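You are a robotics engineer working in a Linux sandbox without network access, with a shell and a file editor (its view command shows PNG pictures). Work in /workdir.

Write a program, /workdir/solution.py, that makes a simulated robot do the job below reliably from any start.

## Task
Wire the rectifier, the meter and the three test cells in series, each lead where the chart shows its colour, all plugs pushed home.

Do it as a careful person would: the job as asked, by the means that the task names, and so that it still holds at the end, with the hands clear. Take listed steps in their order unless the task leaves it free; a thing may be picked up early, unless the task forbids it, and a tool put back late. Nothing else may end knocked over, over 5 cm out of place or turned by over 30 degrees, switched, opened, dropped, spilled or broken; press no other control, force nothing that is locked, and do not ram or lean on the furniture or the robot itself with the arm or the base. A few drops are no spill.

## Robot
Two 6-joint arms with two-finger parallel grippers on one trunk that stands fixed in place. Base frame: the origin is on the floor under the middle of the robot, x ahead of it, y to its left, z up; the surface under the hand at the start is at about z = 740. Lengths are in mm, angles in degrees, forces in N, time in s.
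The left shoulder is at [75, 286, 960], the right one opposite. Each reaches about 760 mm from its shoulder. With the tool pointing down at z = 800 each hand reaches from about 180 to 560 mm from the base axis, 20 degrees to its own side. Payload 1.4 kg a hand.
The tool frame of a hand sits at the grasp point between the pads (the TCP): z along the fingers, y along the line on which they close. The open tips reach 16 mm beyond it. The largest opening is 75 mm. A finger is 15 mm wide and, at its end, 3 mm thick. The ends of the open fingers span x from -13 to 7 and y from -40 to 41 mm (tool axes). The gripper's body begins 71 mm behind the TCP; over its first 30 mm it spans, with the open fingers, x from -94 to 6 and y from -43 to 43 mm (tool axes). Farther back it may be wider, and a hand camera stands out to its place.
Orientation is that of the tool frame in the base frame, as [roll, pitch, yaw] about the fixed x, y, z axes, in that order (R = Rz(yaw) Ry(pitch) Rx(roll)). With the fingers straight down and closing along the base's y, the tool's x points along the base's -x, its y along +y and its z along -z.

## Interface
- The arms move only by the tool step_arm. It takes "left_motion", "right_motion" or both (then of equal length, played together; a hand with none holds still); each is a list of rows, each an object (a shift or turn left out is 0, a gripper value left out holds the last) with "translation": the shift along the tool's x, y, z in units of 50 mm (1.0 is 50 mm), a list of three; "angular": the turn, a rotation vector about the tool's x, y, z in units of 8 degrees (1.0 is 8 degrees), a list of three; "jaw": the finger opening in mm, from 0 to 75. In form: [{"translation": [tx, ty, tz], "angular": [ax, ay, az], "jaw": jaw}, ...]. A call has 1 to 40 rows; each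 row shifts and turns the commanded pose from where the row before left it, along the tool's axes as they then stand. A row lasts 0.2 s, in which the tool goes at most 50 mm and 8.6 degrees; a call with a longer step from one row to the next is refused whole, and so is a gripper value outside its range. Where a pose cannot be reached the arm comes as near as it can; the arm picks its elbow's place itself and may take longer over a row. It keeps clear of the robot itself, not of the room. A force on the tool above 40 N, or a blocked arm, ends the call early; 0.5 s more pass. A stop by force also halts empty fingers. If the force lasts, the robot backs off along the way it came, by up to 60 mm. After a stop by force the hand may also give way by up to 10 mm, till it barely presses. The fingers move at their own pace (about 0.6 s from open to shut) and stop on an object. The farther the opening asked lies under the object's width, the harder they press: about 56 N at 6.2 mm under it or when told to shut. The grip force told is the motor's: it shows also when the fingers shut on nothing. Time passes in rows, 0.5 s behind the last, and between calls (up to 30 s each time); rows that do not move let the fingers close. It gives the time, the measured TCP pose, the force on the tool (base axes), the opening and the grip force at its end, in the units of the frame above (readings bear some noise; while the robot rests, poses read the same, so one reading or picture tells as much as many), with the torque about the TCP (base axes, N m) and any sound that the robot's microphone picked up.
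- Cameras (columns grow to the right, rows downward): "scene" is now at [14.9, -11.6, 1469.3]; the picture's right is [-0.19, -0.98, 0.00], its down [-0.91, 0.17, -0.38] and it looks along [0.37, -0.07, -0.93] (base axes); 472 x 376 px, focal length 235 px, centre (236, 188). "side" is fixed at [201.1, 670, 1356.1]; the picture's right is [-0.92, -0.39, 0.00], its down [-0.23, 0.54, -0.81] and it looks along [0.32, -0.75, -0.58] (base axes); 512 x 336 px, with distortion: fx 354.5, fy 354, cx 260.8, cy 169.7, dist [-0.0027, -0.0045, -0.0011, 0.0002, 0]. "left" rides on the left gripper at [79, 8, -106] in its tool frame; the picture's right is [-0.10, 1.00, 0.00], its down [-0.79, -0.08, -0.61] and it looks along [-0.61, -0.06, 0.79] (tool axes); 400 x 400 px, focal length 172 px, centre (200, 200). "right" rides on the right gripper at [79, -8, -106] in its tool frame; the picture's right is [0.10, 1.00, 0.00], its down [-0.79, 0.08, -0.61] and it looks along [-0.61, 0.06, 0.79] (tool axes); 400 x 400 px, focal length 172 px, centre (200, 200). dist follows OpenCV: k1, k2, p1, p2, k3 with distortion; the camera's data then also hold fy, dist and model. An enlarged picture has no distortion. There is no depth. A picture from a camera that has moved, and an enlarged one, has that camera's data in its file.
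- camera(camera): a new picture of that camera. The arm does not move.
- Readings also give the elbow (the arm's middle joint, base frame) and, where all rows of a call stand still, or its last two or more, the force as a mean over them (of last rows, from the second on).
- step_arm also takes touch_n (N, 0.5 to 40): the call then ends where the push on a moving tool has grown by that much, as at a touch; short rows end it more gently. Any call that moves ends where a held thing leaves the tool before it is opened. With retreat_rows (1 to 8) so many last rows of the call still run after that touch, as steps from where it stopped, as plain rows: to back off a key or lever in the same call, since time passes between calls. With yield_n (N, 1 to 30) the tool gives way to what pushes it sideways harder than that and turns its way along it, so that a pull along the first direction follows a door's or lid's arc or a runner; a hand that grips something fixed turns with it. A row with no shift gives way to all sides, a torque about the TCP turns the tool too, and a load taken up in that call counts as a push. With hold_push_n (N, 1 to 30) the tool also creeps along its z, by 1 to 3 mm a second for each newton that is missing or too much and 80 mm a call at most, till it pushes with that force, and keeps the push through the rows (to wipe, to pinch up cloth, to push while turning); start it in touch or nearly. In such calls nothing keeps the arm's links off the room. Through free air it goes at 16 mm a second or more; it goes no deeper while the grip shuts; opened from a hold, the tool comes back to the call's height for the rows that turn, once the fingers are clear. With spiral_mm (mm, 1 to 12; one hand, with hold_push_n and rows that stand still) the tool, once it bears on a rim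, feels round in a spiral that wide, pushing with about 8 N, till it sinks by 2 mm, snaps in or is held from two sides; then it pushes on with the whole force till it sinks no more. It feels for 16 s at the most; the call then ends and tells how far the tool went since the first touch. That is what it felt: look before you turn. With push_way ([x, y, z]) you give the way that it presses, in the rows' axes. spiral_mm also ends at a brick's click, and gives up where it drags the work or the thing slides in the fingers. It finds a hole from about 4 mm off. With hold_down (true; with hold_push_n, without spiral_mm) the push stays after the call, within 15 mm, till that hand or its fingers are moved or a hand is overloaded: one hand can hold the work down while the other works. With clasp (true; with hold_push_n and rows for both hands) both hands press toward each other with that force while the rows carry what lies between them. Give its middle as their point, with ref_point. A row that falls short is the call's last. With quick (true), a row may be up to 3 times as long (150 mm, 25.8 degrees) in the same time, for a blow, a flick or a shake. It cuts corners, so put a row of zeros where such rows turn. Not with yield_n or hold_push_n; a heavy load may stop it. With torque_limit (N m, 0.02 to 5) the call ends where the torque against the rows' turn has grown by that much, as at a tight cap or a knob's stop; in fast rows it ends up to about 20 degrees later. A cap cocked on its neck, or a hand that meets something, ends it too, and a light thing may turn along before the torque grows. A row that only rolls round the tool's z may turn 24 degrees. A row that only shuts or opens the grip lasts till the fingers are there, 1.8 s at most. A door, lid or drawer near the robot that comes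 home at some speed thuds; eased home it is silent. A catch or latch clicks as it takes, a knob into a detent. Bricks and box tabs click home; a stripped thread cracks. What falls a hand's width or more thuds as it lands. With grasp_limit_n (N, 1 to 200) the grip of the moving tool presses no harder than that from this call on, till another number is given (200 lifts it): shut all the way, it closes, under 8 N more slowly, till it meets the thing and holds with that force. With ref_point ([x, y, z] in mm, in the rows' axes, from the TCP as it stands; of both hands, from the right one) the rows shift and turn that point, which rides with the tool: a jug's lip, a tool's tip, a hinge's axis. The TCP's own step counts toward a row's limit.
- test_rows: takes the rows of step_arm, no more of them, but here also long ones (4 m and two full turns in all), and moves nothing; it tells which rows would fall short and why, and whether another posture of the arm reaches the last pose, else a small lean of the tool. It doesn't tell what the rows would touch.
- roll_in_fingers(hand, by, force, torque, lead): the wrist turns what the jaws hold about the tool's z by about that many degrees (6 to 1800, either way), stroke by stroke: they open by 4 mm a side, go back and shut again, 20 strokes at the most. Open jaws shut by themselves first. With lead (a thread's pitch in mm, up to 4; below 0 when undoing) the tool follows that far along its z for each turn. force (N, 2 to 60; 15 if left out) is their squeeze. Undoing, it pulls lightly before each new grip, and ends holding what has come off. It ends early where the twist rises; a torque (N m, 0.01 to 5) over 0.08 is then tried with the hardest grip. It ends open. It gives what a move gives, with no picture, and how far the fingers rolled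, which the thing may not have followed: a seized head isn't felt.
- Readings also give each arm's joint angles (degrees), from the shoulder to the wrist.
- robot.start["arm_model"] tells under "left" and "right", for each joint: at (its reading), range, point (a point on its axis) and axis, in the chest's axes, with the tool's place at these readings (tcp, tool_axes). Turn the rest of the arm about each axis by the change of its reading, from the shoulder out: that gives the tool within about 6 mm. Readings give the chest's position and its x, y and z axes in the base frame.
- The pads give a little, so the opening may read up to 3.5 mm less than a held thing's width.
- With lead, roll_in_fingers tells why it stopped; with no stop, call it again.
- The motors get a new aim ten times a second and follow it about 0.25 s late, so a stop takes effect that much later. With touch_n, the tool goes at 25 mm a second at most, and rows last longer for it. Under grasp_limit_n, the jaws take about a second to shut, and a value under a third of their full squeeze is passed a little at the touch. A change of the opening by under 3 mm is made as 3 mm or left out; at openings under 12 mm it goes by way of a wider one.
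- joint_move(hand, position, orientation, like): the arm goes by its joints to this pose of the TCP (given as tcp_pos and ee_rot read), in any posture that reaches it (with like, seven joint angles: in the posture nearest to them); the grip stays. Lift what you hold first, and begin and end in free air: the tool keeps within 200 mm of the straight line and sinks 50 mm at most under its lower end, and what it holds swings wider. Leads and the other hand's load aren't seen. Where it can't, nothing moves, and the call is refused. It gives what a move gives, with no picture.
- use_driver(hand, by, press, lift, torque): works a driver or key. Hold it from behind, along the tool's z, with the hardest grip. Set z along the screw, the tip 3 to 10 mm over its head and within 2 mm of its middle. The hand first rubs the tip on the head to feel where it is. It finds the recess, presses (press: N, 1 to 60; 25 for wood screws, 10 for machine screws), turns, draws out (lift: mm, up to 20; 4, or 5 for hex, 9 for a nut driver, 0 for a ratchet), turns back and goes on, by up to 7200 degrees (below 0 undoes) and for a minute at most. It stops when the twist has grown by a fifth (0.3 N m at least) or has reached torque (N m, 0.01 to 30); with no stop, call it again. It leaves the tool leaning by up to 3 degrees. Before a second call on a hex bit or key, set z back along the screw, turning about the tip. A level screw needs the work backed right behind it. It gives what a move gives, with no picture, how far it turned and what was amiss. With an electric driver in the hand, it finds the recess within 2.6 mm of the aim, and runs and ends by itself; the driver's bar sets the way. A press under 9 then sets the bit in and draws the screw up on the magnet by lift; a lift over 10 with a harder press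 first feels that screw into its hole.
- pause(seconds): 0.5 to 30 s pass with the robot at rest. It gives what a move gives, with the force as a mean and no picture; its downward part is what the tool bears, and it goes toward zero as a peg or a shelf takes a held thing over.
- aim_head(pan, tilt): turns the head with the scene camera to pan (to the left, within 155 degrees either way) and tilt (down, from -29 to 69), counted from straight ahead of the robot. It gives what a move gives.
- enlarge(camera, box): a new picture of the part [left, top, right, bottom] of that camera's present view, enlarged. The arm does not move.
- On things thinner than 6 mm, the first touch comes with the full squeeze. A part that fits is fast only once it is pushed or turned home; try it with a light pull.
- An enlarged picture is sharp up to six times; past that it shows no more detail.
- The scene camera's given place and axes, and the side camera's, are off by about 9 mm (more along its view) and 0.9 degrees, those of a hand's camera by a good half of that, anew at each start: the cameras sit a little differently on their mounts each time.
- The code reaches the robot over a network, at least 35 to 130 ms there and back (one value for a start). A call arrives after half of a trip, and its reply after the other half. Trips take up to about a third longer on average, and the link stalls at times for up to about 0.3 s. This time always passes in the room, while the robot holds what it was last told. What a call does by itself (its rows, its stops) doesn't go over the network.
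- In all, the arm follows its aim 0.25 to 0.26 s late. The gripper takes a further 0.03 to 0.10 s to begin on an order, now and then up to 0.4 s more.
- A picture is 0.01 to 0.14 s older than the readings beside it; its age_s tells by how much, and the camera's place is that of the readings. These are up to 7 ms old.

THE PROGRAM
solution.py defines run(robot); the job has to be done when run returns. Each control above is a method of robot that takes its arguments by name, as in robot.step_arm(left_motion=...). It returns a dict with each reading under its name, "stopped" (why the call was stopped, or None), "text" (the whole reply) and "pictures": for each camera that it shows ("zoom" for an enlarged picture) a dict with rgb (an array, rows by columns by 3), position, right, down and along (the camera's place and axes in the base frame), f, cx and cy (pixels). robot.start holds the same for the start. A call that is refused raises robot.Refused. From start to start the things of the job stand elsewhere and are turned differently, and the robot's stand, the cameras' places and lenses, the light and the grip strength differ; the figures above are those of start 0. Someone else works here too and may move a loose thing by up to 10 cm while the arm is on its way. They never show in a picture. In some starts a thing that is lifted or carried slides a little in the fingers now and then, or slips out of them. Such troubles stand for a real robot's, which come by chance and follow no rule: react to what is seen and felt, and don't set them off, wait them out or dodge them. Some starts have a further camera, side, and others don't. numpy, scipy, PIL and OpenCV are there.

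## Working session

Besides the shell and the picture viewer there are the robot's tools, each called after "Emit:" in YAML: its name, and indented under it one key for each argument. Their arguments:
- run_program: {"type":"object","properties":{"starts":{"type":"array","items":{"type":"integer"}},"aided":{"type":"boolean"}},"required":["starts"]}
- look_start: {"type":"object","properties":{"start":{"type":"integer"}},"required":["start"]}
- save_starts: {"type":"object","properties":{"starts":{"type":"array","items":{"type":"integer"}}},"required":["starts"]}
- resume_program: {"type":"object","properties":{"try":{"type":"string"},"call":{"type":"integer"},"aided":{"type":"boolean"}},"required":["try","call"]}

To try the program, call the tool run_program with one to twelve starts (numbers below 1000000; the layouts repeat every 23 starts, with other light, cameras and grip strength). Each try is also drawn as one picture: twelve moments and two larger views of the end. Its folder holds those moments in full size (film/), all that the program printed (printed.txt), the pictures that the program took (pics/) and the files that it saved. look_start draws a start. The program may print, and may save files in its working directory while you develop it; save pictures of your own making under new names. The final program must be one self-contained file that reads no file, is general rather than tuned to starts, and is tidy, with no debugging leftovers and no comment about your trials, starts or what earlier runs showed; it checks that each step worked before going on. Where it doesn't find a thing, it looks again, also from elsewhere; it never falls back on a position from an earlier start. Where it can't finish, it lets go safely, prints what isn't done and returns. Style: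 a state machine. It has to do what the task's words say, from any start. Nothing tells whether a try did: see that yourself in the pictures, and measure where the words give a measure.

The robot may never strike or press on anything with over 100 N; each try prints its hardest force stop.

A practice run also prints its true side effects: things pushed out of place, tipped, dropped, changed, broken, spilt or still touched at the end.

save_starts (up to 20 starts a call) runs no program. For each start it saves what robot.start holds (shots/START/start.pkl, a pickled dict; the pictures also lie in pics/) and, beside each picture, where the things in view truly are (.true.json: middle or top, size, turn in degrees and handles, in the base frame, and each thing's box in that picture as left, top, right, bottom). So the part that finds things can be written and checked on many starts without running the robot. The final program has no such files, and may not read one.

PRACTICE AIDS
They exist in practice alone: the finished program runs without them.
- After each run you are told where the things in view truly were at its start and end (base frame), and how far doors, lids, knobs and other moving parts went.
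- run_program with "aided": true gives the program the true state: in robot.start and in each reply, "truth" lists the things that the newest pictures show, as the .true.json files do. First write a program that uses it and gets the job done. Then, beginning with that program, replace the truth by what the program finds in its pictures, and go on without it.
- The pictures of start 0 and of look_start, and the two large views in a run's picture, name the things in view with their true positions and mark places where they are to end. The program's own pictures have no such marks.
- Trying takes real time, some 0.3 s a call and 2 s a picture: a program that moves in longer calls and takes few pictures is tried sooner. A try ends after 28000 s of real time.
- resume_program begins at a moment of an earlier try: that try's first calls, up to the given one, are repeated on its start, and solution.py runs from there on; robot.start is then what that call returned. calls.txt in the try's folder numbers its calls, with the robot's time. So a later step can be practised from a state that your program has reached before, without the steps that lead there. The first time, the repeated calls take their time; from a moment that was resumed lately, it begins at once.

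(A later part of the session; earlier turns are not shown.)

Emit:
run_program:
  starts: [207,208,209,210,211,212,213,214,215,216,217,218]

```text
start 207: the program ran to its end; ended at 845 s after 562 calls; force stops 0; side effects: none; picture: runs/039_start207/film.png
truly, at the start (base frame, mm): red lead middle [322.0, 43.0, 743.0]; red plug middle [408.0, 66.0, 746.0], turned -101.0 degrees; red plug middle [392.0, -12.0, 746.0], turned -101.0 degrees; yellow lead middle [328.0, 192.0, 743.0]; yellow plug middle [413.0, 220.0, 746.0], turned -98.0 degrees; yellow plug middle [401.0, 141.0, 746.0], turned -98.0 degrees; green lead middle [252.0, -296.0, 743.0]; green plug middle [310.0, -228.0, 746.0], turned -66.0 degrees; green plug middle [342.0, -301.0, 746.0], turned -66.0 degrees; blue lead middle [344.0, -92.0, 743.0]; blue plug middle [426.0, -57.0, 746.0], turned -94.0 degrees; blue plug middle [422.0, -137.0, 746.0], turned -94.0 degrees; black lead middle [200.0, -76.0, 633.0]; black plug middle [313.0, -400.0, 746.0], turned -117.0 degrees; black plug middle [301.0, 259.0, 746.0], turned -56.0 degrees
truly, at the end (base frame, mm): red lead middle [404.0, 160.0, 767.0]; red plug middle [480.0, 215.0, 780.0], turned -90.0 degrees; red plug middle [480.0, 110.0, 780.0], turned -90.0 degrees; yellow lead middle [403.0, -5.0, 770.0]; yellow plug middle [480.0, 50.0, 780.0], turned -90.0 degrees; yellow plug middle [480.0, -60.0, 780.0], turned -90.0 degrees; green lead middle [402.0, -160.0, 768.0]; green plug middle [480.0, -120.0, 780.0], turned -90.0 degrees; green plug middle [480.0, -200.0, 780.0], turned -90.0 degrees; blue lead middle [402.0, -303.0, 766.0]; blue plug middle [480.0, -260.0, 780.0], turned -89.0 degrees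; blue plug middle [480.0, -340.0, 780.0], turned -90.0 degrees; black lead middle [322.0, -61.0, 752.0]; black plug middle [480.0, -400.0, 780.0], turned -90.0 degrees; black plug middle [480.0, 285.0, 780.0], turned -90.0 degrees
All plugs are home, as the chart shows them.

start 208: the program ran to its end; ended at 1040 s after 642 calls; force stops 0; side effects: none; picture: runs/039_start208/film.png
truly, at the start (base frame, mm): red lead middle [348.0, 6.0, 743.0]; red plug middle [438.0, 2.0, 746.0], turned -119.0 degrees; red plug middle [399.0, -68.0, 746.0], turned -119.0 degrees; yellow lead middle [351.0, 142.0, 743.0]; yellow plug middle [440.0, 152.0, 746.0], turned -110.0 degrees; yellow plug middle [412.0, 76.0, 746.0], turned -110.0 degrees; green lead middle [271.0, -402.0, 743.0]; green plug middle [322.0, -329.0, 746.0], turned -61.0 degrees; green plug middle [361.0, -399.0, 746.0], turned -62.0 degrees; blue lead middle [307.0, -232.0, 743.0]; blue plug middle [389.0, -196.0, 746.0], turned -93.0 degrees; blue plug middle [385.0, -276.0, 746.0], turned -93.0 degrees; black lead middle [185.0, -68.0, 620.0]; black plug middle [253.0, -425.0, 746.0], turned -131.0 degrees; black plug middle [291.0, 266.0, 746.0], turned -61.0 degrees
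truly, at the end (base frame, mm): red lead middle [403.0, 113.0, 768.0]; red plug middle [480.0, 165.0, 780.0], turned -90.0 degrees; red plug middle [480.0, 60.0, 780.0], turned -90.0 degrees; yellow lead middle [403.0, -55.0, 769.0]; yellow plug middle [480.0, 0.0, 780.0], turned -90.0 degrees; yellow plug middle [480.0, -110.0, 780.0], turned -90.0 degrees; green lead middle [402.0, -210.0, 767.0]; green plug middle [480.0, -170.0, 780.0], turned -90.0 degrees; green plug middle [480.0, -250.0, 780.0], turned -90.0 degrees; blue lead middle [401.0, -350.0, 768.0]; blue plug middle [480.0, -310.0, 780.0], turned -90.0 degrees; blue plug middle [480.0, -390.0, 780.0], turned -91.0 degrees; black lead middle [368.0, -118.0, 756.0]; black plug middle [480.0, -450.0, 780.0], turned -90.0 degrees; black plug middle [480.0, 235.0, 780.0], turned -89.0 degrees
All plugs are home, as the chart shows them.

start 209: the program ran to its end; ended at 1023 s after 599 calls; force stops 0; side effects: none; picture: runs/039_start209/film.png
truly, at the start (base frame, mm): red lead middle [351.0, -31.0, 743.0]; red plug middle [431.0, 8.0, 746.0], turned -91.0 degrees; red plug middle [430.0, -72.0, 746.0], turned -91.0 degrees; yellow lead middle [365.0, 240.0, 743.0]; yellow plug middle [453.0, 228.0, 746.0], turned -124.0 degrees; yellow plug middle [408.0, 161.0, 746.0], turned -124.0 degrees; green lead middle [315.0, -311.0, 743.0]; green plug middle [369.0, -240.0, 746.0], turned -64.0 degrees; green plug middle [404.0, -312.0, 746.0], turned -64.0 degrees; blue lead middle [351.0, -130.0, 743.0]; blue plug middle [439.0, -114.0, 746.0], turned -106.0 degrees; blue plug middle [416.0, -191.0, 746.0], turned -106.0 degrees; black lead middle [262.0, -24.0, 662.0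]; black plug middle [391.0, -368.0, 746.0], turned -109.0 degrees; black plug middle [386.0, 323.0, 746.0], turned -69.0 degrees
truly, at the end (base frame, mm): red lead middle [454.0, 160.0, 767.0]; red plug middle [530.0, 215.0, 780.0], turned -89.0 degrees; red plug middle [530.0, 110.0, 780.0], turned -90.0 degrees; yellow lead middle [454.0, -5.0, 769.0]; yellow plug middle [530.0, 50.0, 780.0], turned -90.0 degrees; yellow plug middle [530.0, -60.0, 780.0], turned -90.0 degrees; green lead middle [451.0, -160.0, 769.0]; green plug middle [530.0, -120.0, 780.0], turned -90.0 degrees; green plug middle [530.0, -200.0, 780.0], turned -90.0 degrees; blue lead middle [451.0, -300.0, 768.0]; blue plug middle [530.0, -260.0, 780.0], turned -90.0 degrees; blue plug middle [530.0, -340.0, 780.0], turned -90.0 degrees; black lead middle [369.0, -47.0, 752.0]; black plug middle [530.0, -400.0, 780.0], turned -90.0 degrees; black plug middle [530.0, 285.0, 780.0], turned -90.0 degrees
All plugs are home, as the chart shows them.

start 210: the program ran to its end; ended at 1103 s after 709 calls; force stops 0; side effects: none; picture: runs/039_start210/film.png
truly, at the start (base frame, mm): red lead middle [379.0, 87.0, 744.0]; red plug middle [467.0, 110.0, 746.0], turned -102.0 degrees; red plug middle [449.0, 31.0, 746.0], turned -102.0 degrees; yellow lead middle [392.0, 104.0, 743.0]; yellow plug middle [471.0, 146.0, 746.0], turned -89.0 degrees; yellow plug middle [473.0, 66.0, 746.0], turned -88.0 degrees; green lead middle [317.0, -331.0, 743.0]; green plug middle [385.0, -273.0, 746.0], turned -76.0 degrees; green plug middle [404.0, -351.0, 746.0], turned -76.0 degrees; blue lead middle [375.0, -173.0, 743.0]; blue plug middle [460.0, -142.0, 746.0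], turned -97.0 degrees; blue plug middle [450.0, -222.0, 746.0], turned -97.0 degrees; black lead middle [243.0, -67.0, 634.0]; black plug middle [376.0, -386.0, 746.0], turned -104.0 degrees; black plug middle [324.0, 283.0, 746.0], turned -61.0 degrees
truly, at the end (base frame, mm): red lead middle [453.0, 111.0, 767.0]; red plug middle [530.0, 165.0, 780.0], turned -89.0 degrees; red plug middle [530.0, 60.0, 780.0], turned -90.0 degrees; yellow lead middle [453.0, -55.0, 770.0]; yellow plug middle [530.0, 0.0, 780.0], turned -90.0 degrees; yellow plug middle [530.0, -110.0, 780.0], turned -90.0 degrees; green lead middle [451.0, -210.0, 770.0]; green plug middle [530.0, -170.0, 780.0], turned -90.0 degrees; green plug middle [530.0, -250.0, 780.0], turned -90.0 degrees; blue lead middle [452.0, -349.0, 768.0]; blue plug middle [530.0, -310.0, 780.0], turned -90.0 degrees; blue plug middle [530.0, -390.0, 780.0], turned -90.0 degrees; black lead middle [356.0, -110.0, 752.0]; black plug middle [530.0, -450.0, 780.0], turned -91.0 degrees; black plug middle [530.0, 235.0, 780.0], turned -90.0 degrees
All plugs are home, as the chart shows them.

start 211: the program ran to its end; ended at 992 s after 649 calls; force stops 0; side effects: none; picture: runs/039_start211/film.png
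truly, at the start (base frame, mm): red lead middle [387.0, -90.0, 743.0]; red plug middle [459.0, -38.0, 746.0], turned -81.0 degrees; red plug middle [472.0, -117.0, 746.0], turned -81.0 degrees; yellow lead middle [381.0, 100.0, 743.0]; yellow plug middle [470.0, 104.0, 746.0], turned -114.0 degrees; yellow plug middle [438.0, 31.0, 746.0], turned -114.0 degrees; green lead middle [327.0, -380.0, 743.0]; green plug middle [416.0, -373.0, 746.0], turned -112.0 degrees; green plug middle [386.0, -447.0, 746.0], turned -112.0 degrees; blue lead middle [390.0, -278.0, 743.0]; blue plug middle [466.0, -231.0, 746.0], turned -85.0 degrees; blue plug middle [474.0, -311.0, 746.0], turned -85.0 degrees; black lead middle [249.0, -138.0, 633.0]; black plug middle [361.0, -463.0, 746.0], turned -117.0 degrees; black plug middle [353.0, 194.0, 746.0], turned -58.0 degrees
truly, at the end (base frame, mm): red lead middle [452.0, 62.0, 775.0]; red plug middle [530.0, 115.0, 780.0], turned -90.0 degrees; red plug middle [530.0, 10.0, 780.0], turned -90.0 degrees; yellow lead middle [456.0, -106.0, 762.0]; yellow plug middle [530.0, -50.0, 780.0], turned -90.0 degrees; yellow plug middle [530.0, -160.0, 780.0], turned -90.0 degrees; green lead middle [451.0, -260.0, 769.0]; green plug middle [530.0, -220.0, 780.0], turned -90.0 degrees; green plug middle [530.0, -300.0, 780.0], turned -90.0 degrees; blue lead middle [452.0, -403.0, 767.0]; blue plug middle [530.0, -360.0, 780.0], turned -89.0 degrees; blue plug middle [530.0, -440.0, 780.0], turned -90.0 degrees; black lead middle [339.0, -149.0, 754.0]; black plug middle [530.0, -500.0, 780.0], turned -90.0 degrees; black plug middle [530.0, 185.0, 780.0], turned -90.0 degrees
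All plugs are home, as the chart shows them.

start 212: the program ran to its end; ended at 997 s after 600 calls; force stops 0; side effects: none; picture: runs/039_start212/film.png
truly, at the start (base frame, mm): red lead middle [339.0, -12.0, 743.0]; red plug middle [426.0, 8.0, 746.0], turned -103.0 degrees; red plug middle [408.0, -70.0, 746.0], turned -103.0 degrees; yellow lead middle [373.0, 115.0, 743.0]; yellow plug middle [453.0, 131.0, 746.0], turned -102.0 degrees; yellow plug middle [448.0, 110.0, 746.0], turned -65.0 degrees; green lead middle [382.0, -380.0, 743.0]; green plug middle [468.0, -355.0, 746.0], turned -101.0 degrees; green plug middle [453.0, -434.0, 746.0], turned -101.0 degrees; blue lead middle [340.0, -242.0, 743.0]; blue plug middle [412.0, -189.0, 746.0], turned -80.0 degrees; blue plug middle [426.0, -268.0, 746.0], turned -80.0 degrees; black lead middle [307.0, -129.0, 742.0]; black plug middle [425.0, -497.0, 746.0], turned -95.0 degrees; black plug middle [482.0, 215.0, 746.0], turned -95.0 degrees
truly, at the end (base frame, mm): red lead middle [454.0, 110.0, 766.0]; red plug middle [530.0, 165.0, 780.0], turned -90.0 degrees; red plug middle [530.0, 60.0, 780.0], turned -90.0 degrees; yellow lead middle [453.0, -55.0, 769.0]; yellow plug middle [530.0, 0.0, 780.0], turned -90.0 degrees; yellow plug middle [530.0, -110.0, 780.0], turned -90.0 degrees; green lead middle [451.0, -210.0, 769.0]; green plug middle [530.0, -170.0, 780.0], turned -90.0 degrees; green plug middle [530.0, -250.0, 780.0], turned -90.0 degrees; blue lead middle [451.0, -350.0, 769.0]; blue plug middle [530.0, -310.0, 780.0], turned -90.0 degrees; blue plug middle [530.0, -390.0, 780.0], turned -90.0 degrees; black lead middle [352.0, -123.0,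 749.0]; black plug middle [530.0, -450.0, 780.0], turned -90.0 degrees; black plug middle [530.0, 235.0, 780.0], turned -90.0 degrees
All plugs are home, as the chart shows them.

start 213: the program ran to its end; ended at 884 s after 593 calls; force stops 0; side effects: none; picture: runs/039_start213/film.png
truly, at the start (base frame, mm): red lead middle [368.0, -84.0, 743.0]; red plug middle [451.0, -50.0, 746.0], turned -94.0 degrees; red plug middle [446.0, -130.0, 746.0], turned -94.0 degrees; yellow lead middle [399.0, 173.0, 743.0]; yellow plug middle [484.0, 202.0, 746.0], turned -98.0 degrees; yellow plug middle [473.0, 123.0, 746.0], turned -98.0 degrees; green lead middle [379.0, -342.0, 743.0]; green plug middle [451.0, -289.0, 746.0], turned -80.0 degrees; green plug middle [465.0, -368.0, 746.0], turned -80.0 degrees; blue lead middle [410.0, -205.0, 743.0]; blue plug middle [489.0, -162.0, 746.0], turned -88.0 degrees; blue plug middle [491.0, -242.0, 746.0], turned -88.0 degrees; black lead middle [254.0, -78.0, 684.0]; black plug middle [343.0, -438.0, 746.0], turned -107.0 degrees; black plug middle [449.0, 263.0, 746.0], turned -71.0 degrees
truly, at the end (base frame, mm): red lead middle [453.0, 113.0, 770.0]; red plug middle [530.0, 165.0, 780.0], turned -90.0 degrees; red plug middle [530.0, 60.0, 780.0], turned -90.0 degrees; yellow lead middle [455.0, -54.0, 766.0]; yellow plug middle [530.0, 0.0, 780.0], turned -90.0 degrees; yellow plug middle [530.0, -110.0, 780.0], turned -90.0 degrees; green lead middle [451.0, -210.0, 769.0]; green plug middle [530.0, -170.0, 780.0], turned -90.0 degrees; green plug middle [530.0, -250.0, 780.0], turned -90.0 degrees; blue lead middle [452.0, -348.0, 765.0]; blue plug middle [530.0, -310.0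, 780.0], turned -90.0 degrees; blue plug middle [530.0, -390.0, 780.0], turned -91.0 degrees; black lead middle [349.0, -104.0, 750.0]; black plug middle [530.0, -450.0, 780.0], turned -90.0 degrees; black plug middle [530.0, 235.0, 780.0], turned -90.0 degrees
All plugs are home, as the chart shows them.

start 214: the program ran to its end; ended at 1127 s after 726 calls; force stops 0; side effects: none; picture: runs/039_start214/film.png
truly, at the start (base frame, mm): red lead middle [292.0, -2.0, 743.0]; red plug middle [377.0, 26.0, 746.0], turned -98.0 degrees; red plug middle [366.0, -53.0, 746.0], turned -98.0 degrees; yellow lead middle [341.0, 122.0, 743.0]; yellow plug middle [423.0, 158.0, 746.0], turned -93.0 degrees; yellow plug middle [419.0, 78.0, 746.0], turned -93.0 degrees; green lead middle [340.0, -322.0, 743.0]; green plug middle [402.0, -257.0, 746.0], turned -70.0 degrees; green plug middle [429.0, -333.0, 746.0], turned -70.0 degrees; blue lead middle [354.0, -189.0, 743.0]; blue plug middle [427.0, -138.0, 746.0], turned -82.0 degrees; blue plug middle [439.0, -217.0, 746.0], turned -82.0 degrees; black lead middle [210.0, -15.0, 658.0]; black plug middle [324.0, -370.0, 746.0], turned -117.0 degrees; black plug middle [344.0, 320.0, 746.0], turned -71.0 degrees
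truly, at the end (base frame, mm): red lead middle [403.0, 163.0, 770.0]; red plug middle [480.0, 215.0, 780.0], turned -90.0 degrees; red plug middle [480.0, 110.0, 780.0], turned -90.0 degrees; yellow lead middle [404.0, -3.0, 766.0]; yellow plug middle [480.0, 50.0, 780.0], turned -90.0 degrees; yellow plug middle [480.0, -60.0, 780.0], turned -90.0 degrees; green lead middle [403.0, -162.0, 766.0]; green plug middle [480.0, -120.0, 780.0], turned -90.0 degrees; green plug middle [480.0, -200.0, 780.0], turned -89.0 degrees; blue lead middle [403.0, -297.0, 771.0]; blue plug middle [480.0, -260.0, 780.0], turned -90.0 degrees; blue plug middle [480.0, -340.0, 780.0], turned -90.0 degrees; black lead middle [299.0, -51.0, 752.0]; black plug middle [480.0, -400.0, 780.0], turned -89.0 degrees; black plug middle [480.0, 285.0, 780.0], turned -90.0 degrees
All plugs are home, as the chart shows them.

start 215: the program ran to its end; ended at 1030 s after 669 calls; force stops 0; side effects: none; picture: runs/039_start215/film.png
truly, at the start (base frame, mm): red lead middle [352.0, 14.0, 743.0]; red plug middle [423.0, 68.0, 746.0], turned -79.0 degrees; red plug middle [438.0, -11.0, 746.0], turned -79.0 degrees; yellow lead middle [301.0, 115.0, 743.0]; yellow plug middle [345.0, 193.0, 746.0], turned -57.0 degrees; yellow plug middle [390.0, 126.0, 746.0], turned -56.0 degrees; green lead middle [336.0, -378.0, 743.0]; green plug middle [397.0, -312.0, 746.0], turned -69.0 degrees; green plug middle [425.0, -387.0, 746.0], turned -69.0 degrees; blue lead middle [301.0, -152.0, 743.0]; blue plug middle [388.0, -134.0, 746.0], turned -105.0 degrees; blue plug middle [368.0, -211.0, 746.0], turned -105.0 degrees; black lead middle [255.0, -67.0, 742.0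]; black plug middle [361.0, -438.0, 746.0], turned -96.0 degrees; black plug middle [441.0, 272.0, 746.0], turned -96.0 degrees
truly, at the end (base frame, mm): red lead middle [404.0, 160.0, 766.0]; red plug middle [480.0, 215.0, 780.0], turned -89.0 degrees; red plug middle [480.0, 110.0, 780.0], turned -90.0 degrees; yellow lead middle [403.0, -5.0, 770.0]; yellow plug middle [480.0, 50.0, 780.0], turned -90.0 degrees; yellow plug middle [480.0, -60.0, 780.0], turned -90.0 degrees; green lead middle [401.0, -160.0, 769.0]; green plug middle [480.0, -120.0, 780.0], turned -90.0 degrees; green plug middle [480.0, -200.0, 780.0], turned -90.0 degrees; blue lead middle [401.0, -300.0, 768.0]; blue plug middle [480.0, -260.0, 780.0], turned -90.0 degrees; blue plug middle [480.0, -340.0, 780.0], turned -90.0 degrees; black lead middle [300.0, -62.0, 749.0]; black plug middle [480.0, -400.0, 780.0], turned -91.0 degrees; black plug middle [480.0, 285.0, 780.0], turned -90.0 degrees
All plugs are home, as the chart shows them.

start 216: the program ran to its end; ended at 1002 s after 618 calls; force stops 0; side effects: none; picture: runs/039_start216/film.png
truly, at the start (base frame, mm): red lead middle [419.0, 21.0, 743.0]; red plug middle [500.0, 54.0, 746.0], turned -92.0 degrees; red plug middle [498.0, -26.0, 746.0], turned -92.0 degrees; yellow lead middle [396.0, 284.0, 743.0]; yellow plug middle [485.0, 295.0, 746.0], turned -110.0 degrees; yellow plug middle [458.0, 219.0, 746.0], turned -110.0 degrees; green lead middle [391.0, -215.0, 743.0]; green plug middle [474.0, -184.0, 746.0], turned -97.0 degrees; green plug middle [465.0, -264.0, 746.0], turned -97.0 degrees; blue lead middle [314.0, -72.0, 743.0]; blue plug middle [379.0, -15.0, 746.0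], turned -79.0 degrees; blue plug middle [404.0, -90.0, 746.0], turned -76.0 degrees; black lead middle [278.0, -7.0, 714.0]; black plug middle [478.0, -337.0, 746.0], turned -85.0 degrees; black plug middle [378.0, 367.0, 746.0], turned -72.0 degrees
truly, at the end (base frame, mm): red lead middle [454.0, 215.0, 766.0]; red plug middle [530.0, 265.0, 780.0], turned -90.0 degrees; red plug middle [530.0, 160.0, 780.0], turned -90.0 degrees; yellow lead middle [453.0, 45.0, 770.0]; yellow plug middle [530.0, 100.0, 780.0], turned -90.0 degrees; yellow plug middle [530.0, -10.0, 780.0], turned -90.0 degrees; green lead middle [452.0, -108.0, 766.0]; green plug middle [530.0, -70.0, 780.0], turned -90.0 degrees; green plug middle [530.0, -150.0, 780.0], turned -90.0 degrees; blue lead middle [451.0, -250.0, 768.0]; blue plug middle [530.0, -210.0, 780.0], turned -90.0 degrees; blue plug middle [530.0, -290.0, 780.0], turned -90.0 degrees; black lead middle [351.0, -3.0, 750.0]; black plug middle [530.0, -350.0, 780.0], turned -90.0 degrees; black plug middle [530.0, 335.0, 780.0], turned -90.0 degrees
All plugs are home, as the chart shows them.

start 217: the program ran to its end; ended at 929 s after 597 calls; force stops 0; side effects: none; picture: runs/039_start217/film.png
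truly, at the start (base frame, mm): red lead middle [400.0, 28.0, 743.0]; red plug middle [489.0, 34.0, 746.0], turned -113.0 degrees; red plug middle [458.0, -40.0, 746.0], turned -113.0 degrees; yellow lead middle [366.0, 156.0, 743.0]; yellow plug middle [433.0, 215.0, 746.0], turned -75.0 degrees; yellow plug middle [453.0, 138.0, 746.0], turned -75.0 degrees; green lead middle [296.0, -360.0, 743.0]; green plug middle [345.0, -285.0, 746.0], turned -60.0 degrees; green plug middle [385.0, -354.0, 746.0], turned -60.0 degrees; blue lead middle [390.0, -121.0, 743.0]; blue plug middle [473.0, -88.0, 746.0], turned -95.0 degrees; blue plug middle [466.0, -168.0, 746.0], turned -95.0 degrees; black lead middle [303.0, -77.0, 742.0]; black plug middle [411.0, -448.0, 746.0], turned -96.0 degrees; black plug middle [489.0, 263.0, 746.0], turned -96.0 degrees
truly, at the end (base frame, mm): red lead middle [454.0, 160.0, 766.0]; red plug middle [530.0, 215.0, 780.0], turned -90.0 degrees; red plug middle [530.0, 110.0, 780.0], turned -90.0 degrees; yellow lead middle [453.0, -5.0, 770.0]; yellow plug middle [530.0, 50.0, 780.0], turned -90.0 degrees; yellow plug middle [530.0, -60.0, 780.0], turned -90.0 degrees; green lead middle [451.0, -160.0, 769.0]; green plug middle [530.0, -120.0, 780.0], turned -90.0 degrees; green plug middle [530.0, -200.0, 780.0], turned -90.0 degrees; blue lead middle [452.0, -300.0, 767.0]; blue plug middle [530.0, -260.0, 780.0], turned -90.0 degrees; blue plug middle [530.0, -340.0, 780.0], turned -90.0 degrees; black lead middle [351.0, -69.0, 749.0]; black plug middle [530.0, -400.0, 780.0], turned -90.0 degrees; black plug middle [530.0, 285.0, 780.0], turned -90.0 degrees
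All plugs are home, as the chart shows them.

start 218: the program ran to its end; ended at 958 s after 594 calls; force stops 0; side effects: none; picture: runs/039_start218/film.png
truly, at the start (base frame, mm): red lead middle [337.0, 125.0, 743.0]; red plug middle [426.0, 113.0, 746.0], turned -125.0 degrees; red plug middle [381.0, 47.0, 746.0], turned -125.0 degrees; yellow lead middle [370.0, 245.0, 743.0]; yellow plug middle [450.0, 284.0, 746.0], turned -90.0 degrees; yellow plug middle [450.0, 204.0, 746.0], turned -90.0 degrees; green lead middle [298.0, -215.0, 743.0]; green plug middle [387.0, -226.0, 746.0], turned -124.0 degrees; green plug middle [342.0, -292.0, 746.0], turned -124.0 degrees; blue lead middle [331.0, -112.0, 743.0]; blue plug middle [412.0, -73.0, 746.0], turned -91.0 degrees; blue plug middle [411.0, -153.0, 746.0], turned -91.0 degrees; black lead middle [239.0, 0.0, 622.0]; black plug middle [301.0, -359.0, 746.0], turned -136.0 degrees; black plug middle [353.0, 327.0, 746.0], turned -61.0 degrees
truly, at the end (base frame, mm): red lead middle [453.0, 212.0, 768.0]; red plug middle [530.0, 265.0, 780.0], turned -90.0 degrees; red plug middle [530.0, 160.0, 780.0], turned -90.0 degrees; yellow lead middle [453.0, 45.0, 770.0]; yellow plug middle [530.0, 100.0, 780.0], turned -90.0 degrees; yellow plug middle [530.0, -10.0, 780.0], turned -90.0 degrees; green lead middle [451.0, -110.0, 770.0]; green plug middle [530.0, -70.0, 780.0], turned -90.0 degrees; green plug middle [530.0, -150.0, 780.0], turned -90.0 degrees; blue lead middle [452.0, -250.0, 767.0]; blue plug middle [530.0, -210.0, 780.0], turned -90.0 degrees; blue plug middle [530.0, -290.0, 780.0], turned -90.0 degrees; black lead middle [358.0, -5.0, 752.0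]; black plug middle [530.0, -350.0, 780.0], turned -90.0 degrees; black plug middle [530.0, 335.0, 780.0], turned -90.0 degrees
All plugs are home, as the chart shows them.
```

```bash
cd /workdir; ls runs/039_start208 runs/039_start208/film; ls runs/039_start208/pics | wc -l; head -5 runs/039_start208/calls.txt; md5sum solution.py
```

```text
runs/039_start208:
calls.txt
film
film.png
pics
printed.txt
solution.py

runs/039_start208/film:
00_0s.png
01_28s.png
02_63s.png
03_111s.png
04_155s.png
05_227s.png
06_325s.png
07_455s.png
08_604s.png
09_755s.png
10_889s.png
11_1040s.png
264
1 2.9 s step_arm
2 4.1 s step_arm
3 4.2 s enlarge
4 5.5 s step_arm
5 5.6 s enlarge
f40605675029531930d9f2f86ccc2577  solution.py
```

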